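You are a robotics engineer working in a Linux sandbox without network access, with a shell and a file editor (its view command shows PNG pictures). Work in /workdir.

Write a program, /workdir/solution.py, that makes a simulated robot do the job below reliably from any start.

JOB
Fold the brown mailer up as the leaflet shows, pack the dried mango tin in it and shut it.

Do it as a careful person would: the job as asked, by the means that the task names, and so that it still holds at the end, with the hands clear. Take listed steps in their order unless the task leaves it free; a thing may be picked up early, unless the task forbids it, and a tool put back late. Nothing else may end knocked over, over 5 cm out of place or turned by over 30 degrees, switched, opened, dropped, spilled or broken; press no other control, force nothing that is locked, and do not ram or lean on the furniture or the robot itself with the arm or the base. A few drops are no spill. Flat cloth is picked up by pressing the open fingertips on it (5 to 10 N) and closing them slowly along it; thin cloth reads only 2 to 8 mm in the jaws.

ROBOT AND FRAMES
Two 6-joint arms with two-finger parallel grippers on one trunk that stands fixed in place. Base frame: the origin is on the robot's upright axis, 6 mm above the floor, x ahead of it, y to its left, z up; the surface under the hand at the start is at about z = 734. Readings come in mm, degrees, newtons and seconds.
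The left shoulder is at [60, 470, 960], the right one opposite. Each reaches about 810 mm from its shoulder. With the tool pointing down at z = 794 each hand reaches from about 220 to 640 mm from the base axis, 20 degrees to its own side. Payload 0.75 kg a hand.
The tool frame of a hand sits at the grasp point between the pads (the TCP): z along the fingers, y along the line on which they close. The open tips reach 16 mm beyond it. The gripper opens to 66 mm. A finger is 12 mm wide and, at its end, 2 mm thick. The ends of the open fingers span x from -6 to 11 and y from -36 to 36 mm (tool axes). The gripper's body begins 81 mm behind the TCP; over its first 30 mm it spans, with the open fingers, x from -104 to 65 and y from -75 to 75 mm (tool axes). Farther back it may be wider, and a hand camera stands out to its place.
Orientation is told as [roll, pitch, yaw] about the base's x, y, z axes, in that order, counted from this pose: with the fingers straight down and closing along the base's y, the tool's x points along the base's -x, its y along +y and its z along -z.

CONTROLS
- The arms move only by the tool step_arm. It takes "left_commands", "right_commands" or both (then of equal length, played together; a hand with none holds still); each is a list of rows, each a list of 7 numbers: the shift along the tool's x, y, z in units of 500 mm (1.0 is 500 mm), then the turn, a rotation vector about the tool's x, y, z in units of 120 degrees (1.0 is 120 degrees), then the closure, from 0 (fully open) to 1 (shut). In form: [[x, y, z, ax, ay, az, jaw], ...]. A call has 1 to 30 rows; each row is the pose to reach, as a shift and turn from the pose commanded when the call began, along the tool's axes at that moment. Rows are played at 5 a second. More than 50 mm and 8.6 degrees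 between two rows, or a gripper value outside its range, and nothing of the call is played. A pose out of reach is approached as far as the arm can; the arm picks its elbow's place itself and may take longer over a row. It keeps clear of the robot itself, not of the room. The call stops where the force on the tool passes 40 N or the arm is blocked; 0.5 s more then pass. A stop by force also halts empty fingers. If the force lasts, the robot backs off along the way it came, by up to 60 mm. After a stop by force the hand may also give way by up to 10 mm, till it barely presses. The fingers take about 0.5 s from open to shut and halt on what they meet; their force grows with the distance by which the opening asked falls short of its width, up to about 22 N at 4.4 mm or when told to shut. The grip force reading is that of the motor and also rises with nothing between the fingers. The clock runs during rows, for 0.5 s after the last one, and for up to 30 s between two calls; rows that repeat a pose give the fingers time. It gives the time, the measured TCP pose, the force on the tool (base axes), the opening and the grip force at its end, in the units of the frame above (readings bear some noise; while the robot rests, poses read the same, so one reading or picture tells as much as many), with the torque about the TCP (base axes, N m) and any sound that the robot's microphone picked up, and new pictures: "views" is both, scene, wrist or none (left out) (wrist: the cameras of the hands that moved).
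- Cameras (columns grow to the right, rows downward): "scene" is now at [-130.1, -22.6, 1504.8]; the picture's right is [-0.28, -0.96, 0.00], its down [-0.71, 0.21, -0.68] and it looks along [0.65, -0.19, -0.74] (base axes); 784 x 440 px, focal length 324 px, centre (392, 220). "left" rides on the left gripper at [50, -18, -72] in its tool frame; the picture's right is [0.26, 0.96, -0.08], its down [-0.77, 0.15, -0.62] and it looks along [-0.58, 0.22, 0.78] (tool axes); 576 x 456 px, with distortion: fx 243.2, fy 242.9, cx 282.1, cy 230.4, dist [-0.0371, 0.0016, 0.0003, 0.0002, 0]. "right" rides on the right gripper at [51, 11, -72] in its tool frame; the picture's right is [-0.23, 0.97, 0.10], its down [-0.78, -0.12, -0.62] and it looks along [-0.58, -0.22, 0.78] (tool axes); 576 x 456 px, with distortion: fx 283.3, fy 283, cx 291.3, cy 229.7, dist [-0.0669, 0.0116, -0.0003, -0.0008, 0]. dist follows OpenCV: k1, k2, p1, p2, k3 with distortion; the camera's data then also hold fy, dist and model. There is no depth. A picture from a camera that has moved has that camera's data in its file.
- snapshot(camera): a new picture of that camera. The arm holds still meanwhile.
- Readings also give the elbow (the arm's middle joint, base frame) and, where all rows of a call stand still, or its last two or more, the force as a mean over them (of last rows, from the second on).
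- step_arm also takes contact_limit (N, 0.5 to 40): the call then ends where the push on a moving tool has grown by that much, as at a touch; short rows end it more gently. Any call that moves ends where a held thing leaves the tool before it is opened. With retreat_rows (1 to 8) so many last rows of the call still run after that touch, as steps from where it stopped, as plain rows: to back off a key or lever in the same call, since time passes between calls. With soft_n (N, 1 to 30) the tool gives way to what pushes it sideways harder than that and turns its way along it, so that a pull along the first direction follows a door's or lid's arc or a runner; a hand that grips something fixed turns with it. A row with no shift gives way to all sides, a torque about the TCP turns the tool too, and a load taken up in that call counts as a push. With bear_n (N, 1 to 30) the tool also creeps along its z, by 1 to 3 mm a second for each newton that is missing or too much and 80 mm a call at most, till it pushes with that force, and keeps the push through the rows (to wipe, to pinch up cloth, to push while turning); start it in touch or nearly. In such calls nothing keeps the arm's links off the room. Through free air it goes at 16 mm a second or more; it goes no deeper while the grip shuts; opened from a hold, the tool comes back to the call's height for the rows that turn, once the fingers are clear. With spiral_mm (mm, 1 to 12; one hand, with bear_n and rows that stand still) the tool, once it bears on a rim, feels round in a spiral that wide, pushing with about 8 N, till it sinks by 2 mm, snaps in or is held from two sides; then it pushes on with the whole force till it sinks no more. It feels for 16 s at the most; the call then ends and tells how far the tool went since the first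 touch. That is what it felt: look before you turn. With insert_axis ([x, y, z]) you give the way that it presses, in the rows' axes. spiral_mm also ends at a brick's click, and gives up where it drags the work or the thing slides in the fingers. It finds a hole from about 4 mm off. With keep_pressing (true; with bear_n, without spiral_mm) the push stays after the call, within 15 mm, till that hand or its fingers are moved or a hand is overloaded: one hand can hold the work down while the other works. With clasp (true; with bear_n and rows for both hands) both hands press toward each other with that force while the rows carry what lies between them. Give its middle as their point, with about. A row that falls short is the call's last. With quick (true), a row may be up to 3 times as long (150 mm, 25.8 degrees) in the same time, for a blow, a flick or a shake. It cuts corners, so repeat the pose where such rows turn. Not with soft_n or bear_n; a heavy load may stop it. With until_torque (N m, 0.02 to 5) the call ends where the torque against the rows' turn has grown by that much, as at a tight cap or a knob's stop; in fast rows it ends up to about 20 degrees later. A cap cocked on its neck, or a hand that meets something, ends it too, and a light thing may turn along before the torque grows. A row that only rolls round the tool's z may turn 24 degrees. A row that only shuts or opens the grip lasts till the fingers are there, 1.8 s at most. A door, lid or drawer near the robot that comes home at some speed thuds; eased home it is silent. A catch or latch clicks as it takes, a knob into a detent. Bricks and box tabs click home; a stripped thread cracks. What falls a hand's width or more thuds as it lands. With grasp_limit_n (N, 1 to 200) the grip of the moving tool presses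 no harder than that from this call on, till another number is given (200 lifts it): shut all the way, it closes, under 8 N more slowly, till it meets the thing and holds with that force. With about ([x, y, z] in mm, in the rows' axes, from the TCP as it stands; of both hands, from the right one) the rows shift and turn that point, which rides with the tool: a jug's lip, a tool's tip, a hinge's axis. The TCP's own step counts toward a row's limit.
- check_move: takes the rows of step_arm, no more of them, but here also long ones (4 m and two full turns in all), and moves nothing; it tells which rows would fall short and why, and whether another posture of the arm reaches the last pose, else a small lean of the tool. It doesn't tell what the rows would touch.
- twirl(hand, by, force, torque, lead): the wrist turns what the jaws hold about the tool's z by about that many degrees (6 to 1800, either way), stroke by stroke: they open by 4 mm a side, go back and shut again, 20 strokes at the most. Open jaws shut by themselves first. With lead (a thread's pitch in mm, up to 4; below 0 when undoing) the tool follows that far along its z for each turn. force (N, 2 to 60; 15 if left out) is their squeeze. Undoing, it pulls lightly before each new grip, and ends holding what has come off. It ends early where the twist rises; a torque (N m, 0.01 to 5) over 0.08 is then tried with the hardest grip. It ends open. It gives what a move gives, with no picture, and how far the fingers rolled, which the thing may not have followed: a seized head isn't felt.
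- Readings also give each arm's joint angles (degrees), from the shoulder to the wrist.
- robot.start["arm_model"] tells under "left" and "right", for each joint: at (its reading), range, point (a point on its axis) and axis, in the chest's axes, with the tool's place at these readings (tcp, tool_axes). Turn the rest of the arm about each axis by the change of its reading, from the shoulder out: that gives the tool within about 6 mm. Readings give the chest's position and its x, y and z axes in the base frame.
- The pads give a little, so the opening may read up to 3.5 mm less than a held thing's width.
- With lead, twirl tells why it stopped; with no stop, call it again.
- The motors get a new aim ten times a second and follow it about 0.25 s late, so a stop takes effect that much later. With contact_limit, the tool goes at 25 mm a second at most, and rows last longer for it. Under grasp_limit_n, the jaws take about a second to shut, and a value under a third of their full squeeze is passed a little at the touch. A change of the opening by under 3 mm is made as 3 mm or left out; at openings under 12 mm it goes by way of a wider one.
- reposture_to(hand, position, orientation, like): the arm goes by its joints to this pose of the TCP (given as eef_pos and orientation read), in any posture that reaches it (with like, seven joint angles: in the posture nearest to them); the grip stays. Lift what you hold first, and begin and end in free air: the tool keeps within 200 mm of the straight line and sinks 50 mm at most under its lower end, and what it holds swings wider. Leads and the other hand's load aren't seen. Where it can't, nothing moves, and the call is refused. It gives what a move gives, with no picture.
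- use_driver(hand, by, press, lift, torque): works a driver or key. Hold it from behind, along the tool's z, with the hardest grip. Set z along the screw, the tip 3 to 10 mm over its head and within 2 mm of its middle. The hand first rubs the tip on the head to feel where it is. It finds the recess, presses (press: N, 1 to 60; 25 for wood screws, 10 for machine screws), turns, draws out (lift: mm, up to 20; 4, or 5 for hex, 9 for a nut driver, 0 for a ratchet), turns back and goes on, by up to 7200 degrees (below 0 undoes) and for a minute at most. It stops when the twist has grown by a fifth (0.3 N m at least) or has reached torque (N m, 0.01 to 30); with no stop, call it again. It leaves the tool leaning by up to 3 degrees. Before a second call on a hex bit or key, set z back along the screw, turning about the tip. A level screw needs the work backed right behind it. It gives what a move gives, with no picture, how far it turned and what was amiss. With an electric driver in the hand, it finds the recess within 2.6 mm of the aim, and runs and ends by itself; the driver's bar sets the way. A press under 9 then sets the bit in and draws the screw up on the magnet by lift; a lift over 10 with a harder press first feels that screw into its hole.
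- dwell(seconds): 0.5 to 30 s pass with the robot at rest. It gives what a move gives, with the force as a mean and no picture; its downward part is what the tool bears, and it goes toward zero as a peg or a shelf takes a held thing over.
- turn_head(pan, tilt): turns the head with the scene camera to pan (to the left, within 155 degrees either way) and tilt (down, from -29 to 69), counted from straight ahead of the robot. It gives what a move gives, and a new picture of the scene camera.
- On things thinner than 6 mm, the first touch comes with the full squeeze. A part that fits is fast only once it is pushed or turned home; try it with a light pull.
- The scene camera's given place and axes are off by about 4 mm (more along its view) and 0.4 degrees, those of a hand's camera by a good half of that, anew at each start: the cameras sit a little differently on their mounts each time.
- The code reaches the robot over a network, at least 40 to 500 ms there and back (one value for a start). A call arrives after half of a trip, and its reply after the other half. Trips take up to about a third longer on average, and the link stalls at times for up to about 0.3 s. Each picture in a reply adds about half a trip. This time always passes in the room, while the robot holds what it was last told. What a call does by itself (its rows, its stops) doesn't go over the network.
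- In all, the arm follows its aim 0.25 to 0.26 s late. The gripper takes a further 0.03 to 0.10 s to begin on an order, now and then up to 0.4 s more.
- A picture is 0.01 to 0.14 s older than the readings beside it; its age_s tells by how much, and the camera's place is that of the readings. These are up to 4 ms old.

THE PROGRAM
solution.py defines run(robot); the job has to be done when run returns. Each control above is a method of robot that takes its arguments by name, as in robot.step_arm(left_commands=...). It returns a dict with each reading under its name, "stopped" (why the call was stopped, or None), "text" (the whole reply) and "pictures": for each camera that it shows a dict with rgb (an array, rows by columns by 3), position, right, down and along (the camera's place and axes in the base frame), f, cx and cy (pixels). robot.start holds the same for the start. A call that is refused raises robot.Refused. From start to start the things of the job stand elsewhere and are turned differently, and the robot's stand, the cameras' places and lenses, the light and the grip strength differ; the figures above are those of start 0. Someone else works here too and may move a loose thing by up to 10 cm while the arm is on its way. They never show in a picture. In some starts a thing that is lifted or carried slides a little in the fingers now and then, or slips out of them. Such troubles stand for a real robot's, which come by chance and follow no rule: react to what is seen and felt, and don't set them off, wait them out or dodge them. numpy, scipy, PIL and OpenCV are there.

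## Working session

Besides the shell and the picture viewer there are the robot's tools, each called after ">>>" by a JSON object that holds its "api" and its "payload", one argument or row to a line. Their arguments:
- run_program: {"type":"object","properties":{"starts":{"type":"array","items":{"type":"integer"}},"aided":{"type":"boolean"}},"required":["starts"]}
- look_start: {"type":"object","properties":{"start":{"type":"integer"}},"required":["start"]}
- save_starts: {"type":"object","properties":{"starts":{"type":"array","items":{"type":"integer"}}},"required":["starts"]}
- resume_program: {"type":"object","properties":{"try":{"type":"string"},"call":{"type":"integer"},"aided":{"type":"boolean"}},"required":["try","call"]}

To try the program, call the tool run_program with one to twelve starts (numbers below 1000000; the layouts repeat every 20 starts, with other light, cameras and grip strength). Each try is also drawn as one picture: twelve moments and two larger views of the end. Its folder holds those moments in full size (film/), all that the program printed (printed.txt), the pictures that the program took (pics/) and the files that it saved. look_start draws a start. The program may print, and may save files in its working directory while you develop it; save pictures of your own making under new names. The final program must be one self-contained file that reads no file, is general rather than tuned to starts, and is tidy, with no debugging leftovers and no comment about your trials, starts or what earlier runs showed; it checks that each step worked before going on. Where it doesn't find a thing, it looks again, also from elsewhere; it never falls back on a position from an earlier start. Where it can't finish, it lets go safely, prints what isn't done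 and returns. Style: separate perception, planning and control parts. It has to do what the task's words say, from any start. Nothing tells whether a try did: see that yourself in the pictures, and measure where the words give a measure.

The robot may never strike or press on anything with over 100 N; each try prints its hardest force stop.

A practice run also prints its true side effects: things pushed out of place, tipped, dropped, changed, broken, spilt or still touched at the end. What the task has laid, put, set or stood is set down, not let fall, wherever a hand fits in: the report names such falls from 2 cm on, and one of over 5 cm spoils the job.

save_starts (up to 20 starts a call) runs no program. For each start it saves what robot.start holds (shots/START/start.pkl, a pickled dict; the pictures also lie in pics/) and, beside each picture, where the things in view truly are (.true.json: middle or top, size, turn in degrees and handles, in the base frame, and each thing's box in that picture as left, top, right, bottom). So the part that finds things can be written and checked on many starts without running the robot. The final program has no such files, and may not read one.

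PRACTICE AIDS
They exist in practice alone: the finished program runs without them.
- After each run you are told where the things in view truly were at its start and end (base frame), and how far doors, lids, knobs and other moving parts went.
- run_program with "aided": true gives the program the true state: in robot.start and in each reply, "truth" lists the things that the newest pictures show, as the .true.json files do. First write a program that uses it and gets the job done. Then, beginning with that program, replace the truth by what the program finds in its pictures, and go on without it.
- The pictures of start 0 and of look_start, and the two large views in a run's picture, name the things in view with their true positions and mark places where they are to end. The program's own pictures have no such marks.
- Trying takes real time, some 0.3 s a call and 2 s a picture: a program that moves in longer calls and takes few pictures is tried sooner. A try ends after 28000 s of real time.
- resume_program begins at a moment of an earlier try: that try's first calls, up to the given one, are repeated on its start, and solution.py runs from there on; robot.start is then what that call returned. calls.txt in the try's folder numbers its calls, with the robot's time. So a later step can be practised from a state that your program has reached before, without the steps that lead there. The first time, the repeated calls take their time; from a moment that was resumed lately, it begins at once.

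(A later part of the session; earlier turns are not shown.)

```bash
cd /workdir && wc -l src/*.py && cat src/70_job.py src/80_run.py
```

```text
    74 src/10_base.py
   155 src/20_mailer.py
    92 src/30_arm.py
   334 src/40_belief.py
   249 src/45_find.py
    71 src/47_eyes.py
   282 src/50_plan.py
   312 src/55_choose.py
   183 src/60_control.py
   507 src/70_job.py
    12 src/80_run.py
  2271 total
# ======================================================================================
# The job
# ======================================================================================
class Job:
    def __init__(self, robot):
        self.robot, self.belief = robot, Belief()
        self.arms, self.eyes, self.plan = Arms(robot, self.belief), Eyes(self.belief), Planner(self.belief)
        self.locked, self.parked, self.crosswise = set(), False, None

    @property
    def mailer(self):
        return self.belief.mailer

    def look(self, outcome=None):
        return self.eyes.track(self.arms.pictures(), outcome or {})

    def travel(self, goals, mailer=None):
        routes = {}
        for hand, goal in goals.items():
            other = OTHER[hand]
            obstacles = [body(other, goals.get(other, self.arms.aim(other))), self.plan.tin_points(), (mailer or self.mailer).surface()]
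            poses = self.plan.route(hand, self.arms.aim(hand), goal, np.vstack(obstacles))
            routes[hand] = [(self.arms.joints(hand, pose), pose.gap) for pose in poses]
        self.arms.swing(routes)

    def make_way(self, hand, poses):
        """Send the other hand to rest if this one would come near it in these poses."""
        other = OTHER[hand]
        if min(SIDE[hand] * (pose.p - self.arms.aim(other).p)[1] for pose in poses) < 165:
            self.travel({other: rest_pose(other)})

    def follow(self, paths, **options):
        """Move along paths that are given in the mailer's frame."""
        mailer = self.mailer
        self.arms.move({hand: [in_world(pose, mailer) for pose in path] for hand, path in paths.items()}, **options)

    def approach(self, poses):
        before = self.mailer
        self.travel({hand: in_world(pose, before) for hand, pose in poses.items()})
        self.look()
        if norm((self.mailer.state - before.state)[:4] * [1, 1, 0, 3]) > 20:
            raise Setback('the mailer has been moved')

    def touch_down(self, poses):
        self.approach({hand: shifted(pose, HOVER * Z) for hand, pose in poses.items()})
        self.arms.land({hand: in_world(pose, self.mailer) for hand, pose in poses.items()})
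        self.follow({hand: [pose._replace(push=pose.push / 2), pose] for hand, pose in poses.items()})

    def lift_off(self, hands, height=HOVER):
        self.arms.move({hand: [shifted(self.arms.aim(hand), rise * Z) for rise in (2, height)] for hand in hands})

    def search(self, find):
        """With the hands drawn back, look from one viewpoint after another till find succeeds on the pictures."""
        for k, (pan, tilt, ahead) in enumerate(VIEWPOINTS, 1):
            self.travel({hand: shifted(rest_pose(hand), ahead * X) for hand in HANDS})
            self.robot.turn_head(pan=pan, tilt=tilt)
            try:
                return find(self.arms.pictures())
            except Setback:
                if k == len(VIEWPOINTS):
                    raise
            finally:
                if pan:
                    self.robot.turn_head(pan=0, tilt=VIEWPOINTS[0][1])

    def survey(self):
        for hand in HANDS:
            find_fingers(View(hand, self.robot.start, self.belief), self.belief, self.robot.start)
        self.search(self.eyes.survey)
        self.crosswise = self.plan.crosswise_station()

    def find_tin(self):
        if not self.eyes.finds_tin_at_tray(self.eyes.views(self.arms.pictures())):
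            self.search(self.eyes.locate_tin)

    def pick_tin(self, hand, flip, lean, goal):
        place = self.belief.tin
        self.make_way(hand, [tin_grip(hand, spot, self.belief.x[2], lean) for spot in (place, goal)])
        self.travel({hand: shifted(tin_grip(hand, place + flip * Z, self.belief.x[2], lean), 60 * Z)})
        for height in (54, 49, 44):
            self.eyes.locate_tin(self.arms.pictures())
            if self.belief.tin is None or norm(miss := wrap(self.belief.tin - place, np.array([1e4, 1e4, 180]))) > 30:
                raise Setback('the tin has been moved')
            self.belief.tin = place = place + miss
            grip = tin_grip(hand, place + flip * Z, self.belief.x[2], lean)
            self.arms.move({hand: [shifted(grip, height * Z)]})
            if norm(miss) < 4:
                break
        self.grasp_tin(hand, grip)
        if place[0] < TIN_CLEAR_OF_DECK - 8:
            self.draw_tin_out(hand, shifted(self.arms.aim(hand), (TIN_CLEAR_OF_DECK - place[0]) * X))

    def grasp_tin(self, hand, grip):
        """Centre the open jaws just over the tin, which they clear by little; come down and shut them."""
        self.belief.tin, aim, across = None, grip, grip.R[:, 1]
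        for height in (38, 36, 34, 32):
            self.arms.move({hand: [shifted(aim, -height * grip.R[:, 2])]}, stride=6)
            lag = (self.arms.actual(hand).p - grip.p) @ across
            aim = shifted(aim, -.8 * lag * across)
            if abs(lag) < 1.2:
                break
        self.arms.move({hand: [aim]}, stride=6)
        if self.arms.actual(hand).p[2] > grip.p[2] + 8:
            raise Setback('a finger came down on the tin')
        self.arms.move({hand: [aim._replace(gap=0)]}, pause=2)
        if not self.holds_tin(hand):
            raise Setback('the tin is not in the fingers')

    def draw_tin_out(self, hand, pose):
        """Slide the tin from under the robot's deck before it is lifted; wag it if it sticks."""
        for force, wag in [(3, 0), (7, 8)] + [(9, -12), (9, 16)] * 5:
            self.arms.move({hand: [Pose(pose.p + wag * Y, about(Z, wag) @ pose.R, 0, force * (X - Z / 2))]}, stride=6)
            if self.arms.actual(hand).p[0] > pose.p[0] - 8:
                return
        raise Setback('the tin is stuck under the deck')

    def holds_tin(self, hand):
        return self.arms.aim(hand).gap < 50 < self.arms.actual(hand).gap < 60

    def park_tin(self):
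        place = self.plan.parking([(self.crosswise, crosswise_trials)] + self.plan.lengthwise_stations())
        self.parked = place is None
        if self.parked:
            return
        _, hand, flip, lean = self.plan.tin_grips([self.belief.tin, place])
        self.pick_tin(hand, flip, lean, place)
        down = tin_grip(hand, place + flip * Z, self.belief.x[2], lean)._replace(gap=0)
        self.carry(hand, self.plan.detour(hand, shifted(self.arms.aim(hand), 16 * Z), shifted(down, 16 * Z)), stride=20)
        self.set_tin_down(hand, down)
        self.belief.tin, self.parked = place, True

    def set_tin_down(self, hand, pose):
        self.arms.move({hand: [pose._replace(push=-6 * Z)]}, stride=6)
        self.arms.move({hand: [pose._replace(gap=OPEN)]}, pause=2)
        self.arms.move({hand: [shifted(self.arms.aim(hand), 50 * Z)]}, stride=12)

    def drag_blank(self):
        spots, states = self.plan.drag(self.crosswise)
        own = self.mailer.unplaced()
        self.touch_down({hand: Pose(spot, self.mailer.axes.T @ drag_pose(hand, own, spot).R, 0, -12 * Z)
                         for hand, spot in spots.items()})
        self.arms.move(drag_paths(spots, [self.mailer.placed(*state.origin[:2], state.yaw) for state in states]), stride=15)
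        self.belief.reset([0, 1, 3], states[-1].place, [8, 8, 4])
        self.lift_off(spots)

    def work(self, hand, path, holder, **options):
        self.follow({hand: path, OTHER[hand]: braced(holder, path)}, **options)

    def prise_lid(self):
        """With the other hand holding the blank down, prise the flat lid up so that it stays off the table."""
        hand = hand_at(self.mailer, Y)
        for attempt, (lean, force) in enumerate(((18, 8), (22, 8), (14, 9), (20, 10))):
            slide, lift, leave = prise_paths(hand, lean, force)
            if attempt:
                self.touch_down({hand: slide[0]})
                holder = in_mailer(self.arms.aim(OTHER[hand]), self.mailer)
            else:
                holder = self.plan.holder(OTHER[hand], [(0, 10)], [self.mailer], slide + lift[-1:])
                self.touch_down({hand: slide[0], OTHER[hand]: holder})
            for path, stride in ((slide[1:], 3), (lift, 10), (leave, 25)):
                self.work(hand, path, holder, stride=stride)
            self.belief.loosen(5, 2)
            self.look(LID_UP)
            if lid_height(self.mailer) > LID_CLEAR:
                break
        self.lift_off(HANDS)

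    def bend_lid(self):
        """Bend the lid up by its tuck, which is creased or juts out beyond the table."""
        hand = hand_at(self.mailer, Y)
        path = bending_path(hand, self.mailer, *((186, -9) if self.mailer['tuck'] < 30 else (148, 3)))
        holder = self.plan.holder(OTHER[hand], [(0, 10)], [self.mailer], path)
        self.travel({hand: in_world(shifted(path[0], 25 * Z), self.mailer)})
        self.touch_down({OTHER[hand]: holder})
        self.work(hand, path, holder, stride=6)
        self.lift_off([OTHER[hand]])

    def crease_tuck(self):
        flat = self.mailer.bent({'back': 0, 'lid': 0})
        hinge = Hinge(flat, 'tuck', 0)
        hand = hand_at(self.mailer, Y)
        fold = fold_path(hand, hinge, 33, 25, 125, gap=40)
        holder = self.plan.holder(OTHER[hand], [LID_MIDDLE[:2]], [flat.bent({'tuck': 125})], fold[::2])
        self.approach({hand: spatula(hand, Y, hinge.at(65, 15)), OTHER[hand]: shifted(holder, 50 * Z)})
        self.follow({hand: [spatula(hand, Y, hinge.at(radius, 0) + 7 * Z) for radius in (60, 32)]}, stride=12)
        self.follow({OTHER[hand]: [shifted(holder, 0), holder]}, stride=10)
        self.work(hand, fold, holder, stride=4)
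        self.work(hand, [spatula(hand, Y, hinge.at(33, 80, 2)), spatula(hand, Y, hinge.at(70, 25))], holder)
        self.lift_off([OTHER[hand]], 50)

    def raise_walls(self):
        hinges = [Hinge(FLAT, name, 24) for name in ('front', 'back')]
        (front, back), (a, b) = hinges, [hand_at(self.mailer, hinge.out) for hinge in hinges]
        if self.mailer['back'] < 40:
            path = [spatula(a, -Y, front.at(radius, 0) + 3 * Z) for radius in (70, 38)] + fold_path(a, front, 38, 12, 26, gap=OPEN)
            path += fold_path(a, front, 41, 45, 130, gap=40) + overfold_path(a, front)[:1]
            holder = self.plan.holder(b, [(24, 18)], [self.mailer.bent({'front': angle}) for angle in (90, 140)], path[::2])
            self.travel({a: in_world(shifted(path[0], 12 * Z), self.mailer)})
            seesaw = self.plan.holder(b, [(24, 128)], [self.mailer], path[:1])
            self.touch_down({b: seesaw})
            self.follow({a: path[:2]}, stride=6)
            self.follow({b: [shifted(seesaw, 30 * Z), shifted(holder, HOVER * Z), shifted(holder, 0), holder]}, stride=12)
            self.work(a, path[2:], holder, stride=3.5)
            self.look({'front': EARS_TOUCH})
            if self.mailer['front'] < 100:
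                raise Setback('the front wall does not follow the finger')
            self.lift_off([b])
            path = chain_path(b, self.mailer)
            self.travel({b: in_world(shifted(path[0], HOVER * Z), self.mailer)})
            self.follow({b: path}, stride=10)
            self.belief.expect({'front': 141, 'back': 98, 'lid': 10}, 4.5)
            self.belief.expect({('front ear', side): -12 for side in (-1, 1)}, 4.5)
            self.belief.loosen(8, 3)
            self.look()
            self.follow({b: fold_path(b, back, WALL_RADIUS, 100, EARS_TOUCH)}, stride=3.5)
        else:
            self.approach({hand: spatula(hand, hinge.out, hinge.at(110, 15), AJAR) for hand, hinge in zip((a, b), hinges)})
            self.follow({hand: fold_path(hand, hinge, WALL_RADIUS, 60, EARS_TOUCH) for hand, hinge in zip((a, b), hinges)}, stride=3.5)
        with suppress(Setback):
            self.follow({hand: overfold_path(hand, hinge) for hand, hinge in zip((a, b), hinges)}, stride=2, pause=8)
        self.follow({hand: [spatula(hand, hinge.out, hinge.at(radius, angle, 3), AJAR) for radius, angle in ((37, 125), (37, 90), (60, 35), (110, 20))]
                     for hand, hinge in zip((a, b), hinges)})

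    def pinch_front(self, hand, lean):
        self.approach({hand: shifted(wall_pinch(hand, self.mailer, lean), 45 * Z)._replace(gap=40)})
        pinch = wall_pinch(hand, self.mailer, lean)
        self.follow({hand: [pinch._replace(gap=40), pinch]}, stride=10, pause=2)
        if not .5 < self.arms.actual(hand).gap < 6:
            raise Setback('the front wall is not in the fingers')
        return pinch

    def place_tray(self, goal):
        """Slide and turn the mailer by its front wall."""
        def grips(hand, lean):
            pinch, start = wall_pinch(hand, self.mailer, lean), self.mailer
            return [in_world(pinch, start.placed(*(start.origin + (goal.origin - start.origin) * share)[:2],
                                                 start.yaw + wrap(goal.yaw - start.yaw) * share))
                    for share in np.linspace(0, 1, 7)]

        hand, lean = min(product(HANDS, (10, 0, 20, -10)), key=lambda way: self.plan.effort(way[0], grips(*way)))
        self.make_way(hand, grips(hand, lean))
        self.pinch_front(hand, lean)
        path = grips(hand, lean)
        self.arms.move({hand: path + [path[-1]._replace(gap=40)]}, stride=10, twist=4)
        self.lift_off([hand], 45)
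        self.belief.reset([0, 1, 3], goal.place, [8, 8, 4])

    def turn_tray(self):
        self.place_tray(self.plan.station(self.mailer.placed(0, 0, -90), partial(ear_trials, EARS[0]), self.plan.tin_points())[1])

    def fold_ear(self, ear):
        hand = hand_at(self.mailer, ear[1] * X)
        path = ear_path(hand, self.mailer, ear)
        holder = self.plan.holder(OTHER[hand], [(-25 * ear[1], -10)], [self.mailer], path[-3:])
        self.travel({hand: in_world(path[0], self.mailer)})
        self.touch_down({OTHER[hand]: holder})
        self.work(hand, ear_path(hand, self.mailer, ear)[:-1], holder, stride=5)
        self.work(hand, ear_path(hand, self.mailer, ear)[-1:], holder, stride=10)
        self.lift_off([OTHER[hand]], 60)

    def loosen_side(self, side):
        hand = hand_at(self.mailer, side * X)
        path = loosen_path(hand, side)
        self.travel({hand: in_world(shifted(path[0], 10 * Z), self.mailer)})
        pinch = self.pinch_front(OTHER[hand], 10)
        self.follow({OTHER[hand]: [tilted(pinch, side)], hand: path[:1]}, stride=8)
        self.follow({hand: path[1:2]}, stride=10)
        self.follow({OTHER[hand]: [pinch, pinch._replace(push=-HOLD * Z)], hand: path[1:3]}, stride=8)
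        self.work(hand, path[3:], pinch._replace(push=-HOLD * Z), stride=6)
        self.follow({OTHER[hand]: [pinch, pinch._replace(gap=40)]})
        self.lift_off([OTHER[hand]], 45)

    def roll_side(self, side):
        hand = hand_at(self.mailer, side * X)
        other = OTHER[hand]
        self.approach({hand: shifted(standing_path(hand, self.mailer, side)[0], 10 * Z),
                       other: clamp_path(other, self.mailer, -side)[0]})
        *clamp, firm, easy, free, away = [in_world(pose, self.mailer) for pose in clamp_path(other, self.mailer, -side)]
        self.arms.move({other: clamp + [firm]}, stride=5)
        self.belief.loosen(5, 4)
        self.look({'back': 91})
        tip, roll, rock, stroke, leave = rolling_paths(hand, side)
        self.arms.clicks = 0
        self.work(hand, standing_path(hand, self.mailer, side), in_mailer(firm, self.mailer), stride=7)
        self.work(hand, tip, in_mailer(firm, self.mailer), stride=4, twist=3)
        self.arms.move({other: [easy]})
        self.belief.expect({('front ear', side): 89, ('back ear', side): 89}, 1.5)
        self.belief.expect({('outer', side): 87, ('top', side): 76, ('inner', side): self.mailer['inner', side] + 8}, 4.5)
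        self.belief.loosen(10, 7)
        self.look()
        for path in (roll, rock, rock):
            self.work(hand, path, in_mailer(easy, self.mailer), stride=4, twist=3, pause=2)
            if closed := 7 < self.arms.actual(hand).gap < 11:
                break
        if closed:
            self.follow({hand: stroke}, stride=1.5, grasp_limit_n=10)
            self.follow({hand: stroke[-1:]}, pause=3, grasp_limit_n=6)
        self.arms.move({other: [free, away, shifted(away, 40 * SIDE[other] * Y)]}, stride=12)
        if not closed:
            raise Setback('the side wall does not close round its ears')
        self.follow({hand: leave}, stride=10, grasp_limit_n=200)

    def seat_side(self, side):
        hand = hand_at(self.mailer, side * X)
        path = seat_path(hand, side)
        self.approach({hand: path[0]})
        self.follow({hand: path}, stride=6, pause=6)
        self.lift_off([hand])
        if not self.arms.clicks:
            raise Setback('the tabs do not click into their slots')
        self.locked.add(side)

    def fold_wing(self, side):
        hand = hand_at(self.mailer, side * X)
        landing, holder = prop_path(OTHER[hand], -side)
        self.travel({hand: in_world(shifted(wing_path(hand, self.mailer, side)[0][0], 15 * side * X), self.mailer)})
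        self.touch_down({OTHER[hand]: landing})
        self.follow({OTHER[hand]: [holder]}, twist=3)
        self.belief.expect({'lid': min(self.mailer['lid'], -20)}, 4.5)
        self.look()
        sweep, leave = wing_path(hand, self.mailer, side)
        self.work(hand, sweep, holder, stride=5)
        self.work(hand, leave, holder, stride=12)
        self.follow({OTHER[hand]: [landing]}, twist=4)
        self.lift_off([OTHER[hand]], 65)

    def carry(self, hand, path, **options):
        self.follow({hand: path}, laden=True, **options)
        if not self.holds_tin(hand):
            raise Setback('the tin has slipped from the fingers')

    def pack_tin(self):
        box = self.mailer.place
        (_, hand, flip, lean), way = min((self.plan.tin_grips([self.belief.tin, box + way * Z]), way) for way in (0, 180))
        self.pick_tin(hand, flip, lean, box)
        held = shifted(self.arms.aim(hand), 16 * Z)
        path = packing_path(tray_grip(hand, self.mailer, way + flip, lean), np.sign(self.mailer.local(held.p)[0]))
        self.put_tin_in(hand, self.plan.detour(hand, held, in_world(path[0], self.mailer)) + path[1:2], path)

    def straighten_tin(self):
        """Take the tin from where it has come to lie in or on the tray, and put it in properly."""
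        pose, self.belief.tin_at_tray = self.belief.tin_at_tray, None
        hand, grip = self.plan.packing_grip(pose)
        take = stray_grip(grip, pose)
        above = Pose(take.p - 50 * take.R[:, 2], about(X, 9) @ take.R, OPEN)
        self.make_way(hand, [in_world(take, self.mailer)])
        self.approach({hand: above})
        self.grasp_tin(hand, in_world(take, self.mailer))
        self.put_tin_in(hand, [Pose(take.p + 60 * Z, above.R, 0)], packing_path(grip, -SIDE[hand]))

    def nudge_tin(self):
        """Slide the tin off the wall while the other hand holds the tray."""
        pose, self.belief.tin_at_tray = self.belief.tin_at_tray, None
        side = 1 if pose[0] > 0 else -1
        hand = hand_at(self.mailer, side * X)
        clamp, path = clamp_path(OTHER[hand], self.mailer, -side)[:3], nudging_path(hand, pose)
        self.approach({hand: shifted(path[0], 45 * Z), OTHER[hand]: clamp[0]})
        self.follow({OTHER[hand]: clamp}, stride=8)
        self.follow({hand: [shifted(path[0], 0)] + path}, stride=5, pause=3)
        self.follow({hand: [shifted(path[1], 45 * Z)], OTHER[hand]: clamp[::-1]}, stride=10)

    def put_tin_in(self, hand, way, path):
        """Carry the tin this way to above the tray and down the path; if that fails, set it down beside the tray."""
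        try:
            self.carry(hand, way + path[2:3], stride=20)
            self.belief.tin_aloft = in_world(carried(path[2], path[-1]), self.mailer)
            self.look()
            self.carry(hand, path[2:], stride=8)
            if self.arms.actual(hand).p[2] > self.mailer.world(path[-1].p)[2] + 15:
                raise Setback('the tin does not go down into the tray')
        except Setback:
            if 50 < self.arms.actual(hand).gap < 60:
                inside = abs(self.mailer.local(self.arms.actual(hand).p)[0]) < 30
                self.carry(hand, path[2 * inside:0:-1] + path[1::-1], stride=12)
                self.set_tin_down(hand, shifted(self.arms.aim(hand), -16 * Z))
            raise
        finally:
            self.belief.tin_aloft = None
        self.follow({hand: [path[-1]._replace(gap=63, push=0 * Z)]}, pause=2)
        self.follow({hand: [pose._replace(gap=63) for pose in path[-2:0:-1]]}, stride=12)

    def shut_lid(self):
        hand = min(HANDS, key=lambda hand: self.plan.effort(hand, [in_world(pose, self.mailer) for pose in shutting_path(hand, self.mailer)]))
        self.approach({hand: shutting_path(hand, self.mailer)[0]})
        path = shutting_path(hand, self.mailer)
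        self.follow({hand: path[:-2]}, stride=4, twist=3)
        self.belief.loosen(4, 2)
        self.look({'lid': max(self.mailer['lid'], 45), 'tuck': 122})
        if self.mailer['lid'] < 30 or self.mailer['tuck'] < 100:
            raise Setback('the lid does not follow the fingers')
        self.follow({hand: path[-3:] + pressing_path(hand)}, stride=4, twist=3, pause=8)
        self.lift_off([hand], 40)

    def blank_lies_straight(self):
        present, best = (self.plan.cramp(state, crosswise_trials(state), NO_POINTS) for state in (self.mailer, self.crosswise))
        miss = remoteness(self.mailer, self.crosswise)
        return miss < 1 or miss < 25 and present < best + (120 if lid_height(self.mailer) > 10 else 15)

    def undone(self):
        """The steps that are still to do, in their order."""
        mailer = self.mailer
        faces_robot = abs(wrap(mailer.yaw + 90)) < 45
        if self.belief.tin is None and self.belief.tin_at_tray is None:
            yield Step('find the tin', self.find_tin)
        if not self.parked:
            yield Step('put the tin aside', self.park_tin)
        if min(mailer['front'], mailer['back']) < (40 if faces_robot else 62):
            if mailer['front'] < 40 and not self.blank_lies_straight():
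                yield Step('lay the blank straight', self.drag_blank)
            if mailer['tuck'] < 30 and mailer['back'] < 30:
                if lid_height(mailer) < LID_CLEAR:
                    yield Step('get the lid off the table', self.bend_lid if self.plan.overhang(mailer) > 0 else self.prise_lid, LID_UP)
                yield Step('crease the tuck', self.crease_tuck, {'tuck': 65})
            elif lid_height(mailer) < 11:
                yield Step('bend the lid up', self.bend_lid, LID_UP)
            yield Step('raise the front and back walls', self.raise_walls, WALLS_UP)
        if not faces_robot:
            yield Step('turn the tray to face the robot', self.turn_tray)
        for ear in EARS:
            if mailer[ear] < 68:
                yield Step(f'fold {called(*ear)} in', partial(self.fold_ear, ear), {ear: 88}, partial(ear_trials, ear))
        for side in sorted({-1, 1} - self.locked):
            name, panels = called('side', side), [('outer', side), ('top', side), ('inner', side)]
            if mailer['outer', side] < 5:
                yield Step(f'get {name} off the table', partial(self.loosen_side, side), dict(zip(panels, (12, 6, 6))),
                           partial(side_trials, side))
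            if mailer['outer', side] < 80:
                yield Step(f'roll {name} over', partial(self.roll_side, side), dict.fromkeys(['back'] + panels, 90),
                           partial(side_trials, side))
            yield Step(f'press {name} home', partial(self.seat_side, side))
        for side in (-1, 1):
            if mailer['wing', side] < 76:
                yield Step(f'fold {called("wing", side)}', partial(self.fold_wing, side), {('wing', side): 88},
                           partial(wing_trials, side))
        if self.belief.tin_at_tray is None:
            yield Step('pack the tin', self.pack_tin, trials=lid_trials)
        elif not lies_packed(self.belief.tin_at_tray):
            yield Step('lay the tin straight in the tray', self.nudge_tin if lies_against_wall(self.belief.tin_at_tray) else self.straighten_tin)
        if mailer['lid'] < 85:
            yield Step('shut the lid', self.shut_lid, {'lid': 91, 'tuck': 89})

    def back_off(self):
        """Let go, and draw the fingers out the way they point."""
        for hand in HANDS:
            pose = self.arms.actual(hand)
            if pose.p[2] < self.belief.x[2] + 135:
                free = pose._replace(gap=OPEN if pose.gap > 1 else 0)
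                with suppress(Setback):
                    self.arms.move({hand: [free, shifted(free, 15 * Z - 50 * pose.R[:, 2])]}, stride=12, grasp_limit_n=200)

    def inspect(self, before, outcome):
        hoped = self.mailer.bent(outcome)
        focus = hoped.world(BLANK_MIDDLE * (hoped['back'] < 40)) * [1, .7, 1]
        for _ in range(3):
            try:
                self.travel({hand: watch_pose(hand, focus) for hand in HANDS}, hoped)
                break
            except Setback:
                self.back_off()
        self.belief.loosen(4, 2, 3)
        for side in self.locked:
            self.belief.expect(locked_side(side), .3)
        try:
            self.look(outcome)
        except Setback:
            self.belief.expect({name: before[name] for name in outcome}, 6)
            self.belief.loosen(10, 5, 8)
            self.search(partial(self.eyes.track, outcome=outcome, reaches=(30, 120, 270)))

    def complete(self):
        tries = Counter()
        while step := next(self.undone(), None):
            tries[step.name] += 1
            if tries[step.name] > ATTEMPTS:
                return
            self.attempt(step)

    def attempt(self, step):
        if step.trials and (goal := self.plan.roomier_station(step.trials)):
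            self.attempt(Step(f'make room to {step.name}', partial(self.place_tray, goal)))
        before = self.mailer
        try:
            step.action()
        except Setback as setback:
            print(f'Trying to {step.name}: {setback}.')
            self.back_off()
        self.inspect(before, step.outcome)


ATTEMPTS = 12
VIEWPOINTS = [(0, 52, 0), (-25, 48, 90), (25, 48, -30), (0, 60, 160)]
LID_CLEAR = 17.
Step = namedtuple('Step', 'name action outcome trials', defaults=({}, None))


def lid_height(mailer):
    return Hinge(mailer, 'tuck', 0).centre[2]


def locked_side(side):
    return dict.fromkeys(['front', 'back'] + [(name, side) for name in ('front ear', 'back ear', 'outer', 'top', 'inner')], 90)


def called(part, side):
    return f'the {"left" if side < 0 else "right"} {part}'


def run(robot):
    job = Job(robot)
    try:
        job.survey()
        job.complete()
    except Setback as setback:
        print(f'Giving up: {setback}.')
        job.back_off()
    with suppress(Setback):
        job.travel({hand: rest_pose(hand) for hand in HANDS})
    undone = [step.name for step in job.undone()] if job.belief.site else ['find the mailer, and all that follows']
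    print('Not done: ' + '; '.join(undone) + '.' if undone else 'The mailer is folded, packed and shut.')
```

```bash
cd /workdir && cat src/50_plan.py
```

```text
# ======================================================================================
# Planning: the paths of the fingers, in the mailer's own frame
# ======================================================================================
HOLD, FEEL, CREASE_TORQUE = 20., 4., 1.3
HOVER, AJAR = 25., 7.
WALL_RADIUS, EARS_TOUCH = 38., 136.
EARS = [(ear, side) for side in (1, -1) for ear in ('front ear', 'back ear')]
LID_UP = {'back': 7, 'lid': 3}
WALLS_UP = {'front': 87, 'back': 77, 'lid': -12, 'tuck': 50, **dict(zip(EARS, (-12, -4) * 2))}


def attitude(hand, heading=0., lean=0., back=0., spin=0.):
    """Tool axes: leaning to the hand's own side and back toward the robot, then turned by heading."""
    s = SIDE[hand]
    return about(Z, heading) @ about(X, -s * lean) @ about(Y, -back) @ about(Z, -s * spin) * [-1, 1, -1]


def rest_pose(hand):
    return Pose(np.array([270, 370 * SIDE[hand], 975.]), attitude(hand, spin=70), OPEN)


def watch_pose(hand, focus):
    return Pose(np.array([max(focus[0] - 25, 290), focus[1] + 190 * SIDE[hand], focus[2] + 180]),
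                attitude(hand, 0, 34, -3, 70), OPEN)


def hand_at(mailer, direction):
    """The hand on the side to which this direction of the mailer points."""
    return 'left' if (mailer.axes @ direction)[1] > 0 else 'right'


def in_world(pose, mailer):
    return Pose(mailer.world(pose.p), mailer.axes @ pose.R, pose.gap, mailer.axes @ pose.push)


def in_mailer(pose, mailer):
    return Pose(mailer.local(pose.p), mailer.axes.T @ pose.R, pose.gap, mailer.axes.T @ pose.push)


def shifted(pose, shift):
    return Pose(pose.p + shift, pose.R, pose.gap)


def tin_grip(hand, place, height, lean):
    """Across the tin's width, leaning along its length."""
    R = attitude(hand, place[2] - 90, lean, spin=90)
    return Pose(np.r_[place[:2], height + 21] + 11 * R[:, 2], R, OPEN)


def tray_grip(hand, mailer, flip, lean):
    return in_mailer(tin_grip(hand, mailer.place + flip * Z, mailer.origin[2], lean), mailer)


class Hinge:
    """Polar coordinates round one crease, at some place along it."""

    def __init__(self, mailer, name, along):
        own, panel = mailer.unplaced(), PANELS[PANEL[name]]
        self.centre = own.locate(panel.parent, panel.pivot + along * abs(np.cross(panel.out, Z)))
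        self.out, self.up = own.R[panel.parent] @ panel.out, own.R[panel.parent][:, 2]
        self.torque = CREASE_TORQUE * np.ptp(panel.outline @ np.cross(panel.out, Z)[:2])

    def radial(self, angle):
        return cos(angle) * self.out + sin(angle) * self.up

    def at(self, radius, angle, behind=0.):
        return self.centre + radius * self.radial(angle) - behind * self.radial(angle + 90)


def spatula(hand, out, tip, gap=OPEN, push=np.zeros(3), lean=54, back=0):
    """A hand that leans toward out, with the tip of its lower finger at tip."""
    R = attitude(hand, atan2(out[1], out[0]) - 90 * SIDE[hand], lean, back)
    return Pose(tip - SIDE[hand] * R[:, 1] * gap / 2, R, gap, push)


def prise_paths(hand, lean, force):
    """Slide along the table against the end of the flat lid; lift it by friction; let go."""
    hinge, lever, arc = Hinge(FLAT, 'back', 0), 210, 160

    def pose(beyond, rise, inward=0., upward=0., lean=lean):
        angle = rise / lever / RAD
        return spatula(hand, Y, hinge.at(lever + beyond, angle), lean=lean,
                       push=upward * hinge.radial(angle + 90) - inward * hinge.radial(angle))

    lift = [pose(-5, 2 * share - 1, force, FEEL * (share - 1)) for share in np.linspace(.2, 1, 6) ** 2]
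    lift += [pose(-5 - 2 * share, arc * share, force, hinge.torque / lever * min(4 * share, 1))
             for share in np.linspace(np.sqrt(2.5 / arc), 1, 9) ** 2]
    return [pose(9, 0, 0, -FEEL), pose(-5, -1, force, -FEEL)], lift, [pose(14, arc * .9), pose(16, 22, lean=54)]


def bending_path(hand, mailer, reach, height):
    """Reach under the end of the lid at this height, and bend the lid up so that it stays off the table."""
    hinge = Hinge(mailer, 'back', 0)
    return ([spatula(hand, Y, hinge.at(reach + beyond, 0) + height * Z) for beyond in (60, 8)]
            + fold_path(hand, hinge, reach, 10, 40, gap=OPEN) + [spatula(hand, Y, hinge.at(reach + beyond, 7)) for beyond in (2, 75)])


def chain_path(hand, mailer):
    """Lift the end of the lid till the hand fits under it; then get down to its crease, where a push bends the back wall."""
    hinge = Hinge(mailer, 'back', 14)
    return ([spatula(hand, Y, hinge.at(radius, 0) + 5.5 * Z, AJAR) for radius in (195, 153)]
            + fold_path(hand, hinge, 148, 12, 76)
            + [spatula(hand, Y, hinge.at(radius, angle), AJAR) for radius, angle in ((108, 46), (72, 25))]
            + [fold_pose(hand, hinge, radius, angle) for radius, angle in ((63, 30), (60, 50), (54, 70), (WALL_RADIUS, 90))])


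def wall_pinch(hand, mailer, lean=0):
    """Astride the top of the front wall."""
    top = Hinge(mailer, 'front', -45 * SIDE[hand]).at(54, mailer['front'])
    return Pose(top - 20 * Z, attitude(hand, 90, lean, spin=90), 0)


def tilted(pose, side):
    """Lift the mailer a little, one of its sides more than the other."""
    return Pose(pose.p + 15 * Z, about(Y, -3 * side) @ pose.R, pose.gap)


def ear_path(hand, mailer, ear):
    """Reach low behind an ear, sweep it far enough round to spring back square, and leave upward."""
    hinge = Hinge(mailer, ear, 76 if ear[0] == 'back ear' else -76)
    out, rise, path = ear[1] * X, 40 * max(hinge.up[2] - cos(WALLS_UP['back']), 0), []
    for angle in np.linspace(mailer[ear] - 22 - rise, 162, 12):
        back = np.interp(angle, (30, 120), (0, 15) if ear[0] == 'back ear' else (18, 0))
        height = max(np.interp(angle, (0, 80, 160), (11, 16, 13)) + rise * sin(angle), 6)
        tip = np.r_[hinge.at(40, angle, 2 + 4 * abs(cos(angle)))[:2], height]
        path.append(spatula(hand, out, tip, AJAR, hinge.radial(angle + 90) * hinge.torque / 40, 48, back))
    entry = [shifted(path[0], (beyond + rise) * out + height * Z) for beyond, height in ((34, 30), (28, 0))]
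    return entry + path + [shifted(path[-3], 50 * Z + 10 * out)]


def clamp_path(hand, mailer, side):
    """Pinch one back ear, bare or inside its wall, and push it down to draw the back wall upright; ease off; let go."""
    ear, first, path = PANEL['back ear', side], mailer['back'], []
    R = FLAT.bent({'back': 90, ('back ear', side): 90}).R[ear].T @ attitude(hand, 90 - 90 * side - 90 * SIDE[hand], 0, 32)
    for wall, rise, gap, down in ((0, 50, 36, 0), (0, 0, 36, 0), (0, 0, 0, 0), (88, 0, 0, 4), (88, 0, 0, 14),
                                  (85, -3, 0, 0), (85, -3, 36, 0), (85, 55, 36, 0)):
        own = mailer.unplaced().bent({'back': max(wall, first)})
        path.append(Pose(own.locate(ear, [120 * side, 77, CARD / 2]) + rise * Z, own.R[ear] @ R, gap, -down * Z))
    return path


def loosen_path(hand, side):
    """Reach under a side that is held off the table, and bend it so that it stays off."""
    hinge, out = Hinge(FLAT, ('outer', side), -30), side * X
    path = [spatula(hand, out, hinge.at(radius, 0) + 5 * Z) for radius in (132, 96)]
    return path + fold_path(hand, hinge, 94, 14, 55, gap=OPEN) + [spatula(hand, out, hinge.at(135, 32))]


def standing_path(hand, mailer, side):
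    """Stand a side up, by its far part while it is straight and by its outer wall once it is bent;
    then open the jaws so that the lower finger passes well outside its top creases."""
    hinge, out = Hinge(FLAT, ('outer', side), -20), side * X
    if mailer['top', side] + mailer['inner', side] > 30:
        path = fold_path(hand, hinge, 40, mailer['outer', side], 85)
        return [shifted(path[0], 45 * out)] + path + [spatula(hand, out, np.array([99 * side, -20, 40]), 25)]
    return ([spatula(hand, out, hinge.at(radius, 0) + 5 * Z, AJAR) for radius in (135, 100)]
            + [fold_pose(hand, hinge, radius, angle) for radius, angle in ((90, 20), (82, 45), (78, 68), (70, 88))]
            + [spatula(hand, out, np.array([107 * side, -20, 44]), 42, -2 * out)])


def rolling_paths(hand, side):
    """Astride a standing side: tip its upper part over; roll that down and squeeze; rock it, should its tabs
    catch on the floor; stroke them into the slots; let go."""
    def astride(*rows):
        return [spatula(hand, side * X, np.array([u * side, v, z]), gap, -push * side * X - down * Z, lean, back)
                for u, v, z, gap, lean, back, push, down in rows]

    return (astride((92, -20, 37, 55, 54, 0, 3, 0), (92, -20, 30, 51, 32, 6, 3, 2), (92, -20, 30, 51, 32, 6, 1, 2)),
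            astride((92, -18, 27, 45, 18, 12, 1, 2), (92, -15, 21, 42, 8, 17, .5, 2), (92, -14, 13, 34, 3, 17, 0, 2),
                    (92, -14, 12, 20, 2, 17, 0, 1), (88, -14, 12, 0, 0, 17, 0, 1)),
            astride((88, -14, 13, 0, 9, 17, 0, 0), (88, -14, 12, 0, 0, 17, 0, 1)),
            astride((88, -14, 11, 0, 0, 17, 0, 10), (88, -12, 6, 0, 0, 17, 0, 16)),
            astride((100, -12, 9, 24, 0, 17, 0, 0), (112, -12, 11, OPEN, 0, 17, 0, 0), (112, -20, 95, OPEN, 4, 17, 0, 0)))


def seat_path(hand, side):
    """Press on the inner edge of a rolled side wall's top with the back of a finger; its tip could wedge in the crease."""
    return [spatula(hand, side * X, np.array([72 * side, 0, z]), 0, -down * Z, 45, 10) for z, down in ((78, 0), (52, 8), (50, 27))]


def prop_path(hand, side):
    """Press on the floor, then straighten up till the side of the gripper props the lid."""
    return [Pose(np.array([4 * side, -10, CARD + 1]), attitude(hand, 90 - 90 * side - 90 * SIDE[hand], 20, back, 90), 0, -HOLD * Z)
            for back in (13, 0)]


def wing_path(hand, mailer, side):
    """Reach behind a wing and sweep it round, following the lid as it gives way; then come back out."""
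    def pose(angle, radius, load):
        lid = min(mailer['lid'], np.interp(angle, (95, 160), (mailer['lid'], -30)))
        hinge = Hinge(mailer.bent({'lid': lid}), ('wing', side), 165)
        return spatula(hand, side * X, hinge.at(radius, angle, 2 + 5 * abs(cos(angle))), AJAR,
                       load * hinge.radial(angle + 90) * hinge.torque / radius, 56, np.interp(angle, (60, 140), (0, 12)))

    first = mailer['wing', side] - 25
    path = [pose(angle, np.interp(angle, (90, 160), (31, 35)), k > 0) for k, angle in enumerate(np.linspace(first, 160, 13))]
    return [shifted(path[0], 35 * side * X)] + path, [pose(120, 34, 0), pose(80, 34, 0), pose(40, 60, 0)]


def packing_path(grip, side):
    """Take the tin low to the side of the tray, just over the wall, tilted clear of the lid and its wing, and down to the floor."""
    return [Pose(grip.p + [u * side, v, z], about(X, tilt) @ grip.R, 0, -down * Z) for u, v, z, tilt, down in (
        (185, -38, 16, 0, 0), (175, -38, 74, 13, 0), (20, -38, 74, 13, 0), (0, -12, 72, 13, 0), (0, -6, 35, 8, 0),
        (0, 0, 12, 2, 0), (0, 2, CARD, 0, 6))]


def carried(pose, last):
    """The tin's bottom and axes with the hand at pose, if it lies in the middle of the tray with the hand at last."""
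    axes = pose.R @ last.R.T
    return Pose(pose.p + axes @ (CARD * Z - last.p), axes)


def stray_grip(grip, pose):
    """A grip on the tin in the middle of the tray, carried over to where the tin lies."""
    (middle, home), (axes, _) = tin_frames([pose, 0 * pose])
    return Pose(middle + axes @ (grip.p + CARD * Z - home), axes @ grip.R, OPEN)


def lies_packed(pose):
    """Whether the tin lies flat in the tray, clear of where the wings and the tuck come down."""
    if pose is None or abs(pose[3]) > 8:
        return False
    u, v, _ = tin_corners(pose[:3], 0).T
    return abs(u).max() < 75 and v.min() > -46


def lies_against_wall(pose):
    """Whether the tin lies flat in the tray with no room for a finger at its side."""
    return abs(pose[3]) <= 8 and abs(pose[1]) > 14


def lid_pose(hand, tip, gap, tilt, lean, push=np.zeros(3)):
    """Jaws across the lid's creases, with the tip of the front finger at tip."""
    R = about(X, tilt)
    return Pose(tip + R[:, 1] * gap / 2, R @ attitude(hand, 90, lean, spin=90), gap, push)


def nudging_path(hand, pose):
    """Press on the tin's top and slide it to the middle of the tray."""
    start, goal = (np.r_[spot, CARD + TIN[2]] for spot in (pose[:2], (0, 0)))
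    return [lid_pose(hand, tip, 0, 10, 28, pull * unit(goal - start) - 6 * Z) for tip, pull in ((start, 0), (goal, 3))]


def shutting_path(hand, mailer):
    """Come down astride the lid's end so that one finger bends the tuck in; twist both down till the tuck is inside."""
    lids, tucks, gaps, downs, tilts, leans = np.array([
        (-40, mailer['tuck'], 55, 0, 6, 35), (-8, 80, 55, 2, 2, 30), (-3, 100, 50, 4, 2, 27), (4, 111, 35, 5, 8, 25),
        (16, 115, 34, 5, 20, 22), (30, 119, 33, 4, 28, 18), (45, 121, 34, 3, 30, 15), (58, 120, 36, 2, 33, 12),
        (70, 116, 38, 2, 38, 10)]).T
    path = [lid_pose(hand, Hinge(mailer.bent({'lid': lid}), 'tuck', -15 * SIDE[hand]).at(33, tuck, 2), gap,
                     np.interp(lid, lids, tilts), np.interp(lid, lids, leans), -down * Z)
            for lid, tuck, gap, down in zip(np.maximum(lids, mailer['lid']), tucks, gaps, downs)]
    return [shifted(path[0], 25 * Z)] + path


def pressing_path(hand):
    """Swing the front finger off the tuck while the other one presses the lid home."""
    return [lid_pose(hand, np.array([-15 * SIDE[hand], v, z]) - about(X, tilt)[:, 1] * gap, gap, tilt, 12, -down * Z)
            for v, z, gap, tilt, down in ((-17, 77, 40, 22, 3), (-19, 71, 54, 6, 4), (-22, 57, 56, 0, 6), (-22, 55, 56, 0, 14))]


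def braced(holder, path, share=.5):
    """The holding hand pushes back against a share of what the working hand pushes along the table."""
    return [holder._replace(push=holder.push - share * pose.push * [1, 1, 0]) for pose in path]


def fold_pose(hand, hinge, radius, angle, gap=AJAR):
    """Push a flap round its crease, against its spring."""
    return spatula(hand, hinge.out, hinge.at(radius, angle, 2), gap, hinge.radial(angle + 90) * hinge.torque / radius)


def fold_path(hand, hinge, radius, first, last, count=None, gap=AJAR):
    angles = np.linspace(first, last, count or int(abs(last - first) / 15) + 2)
    return [fold_pose(hand, hinge, radius, angle, gap) for angle in angles]


def overfold_path(hand, hinge):
    """Bend a wall far enough inward to spring back upright; toward the end its ears ride up on the side walls."""
    path = fold_path(hand, hinge, WALL_RADIUS, EARS_TOUCH, 150, 4)
    return [pose._replace(push=pose.push * load) for pose, load in zip(path, (1, 1.5, 1.8, 1.8))]
```

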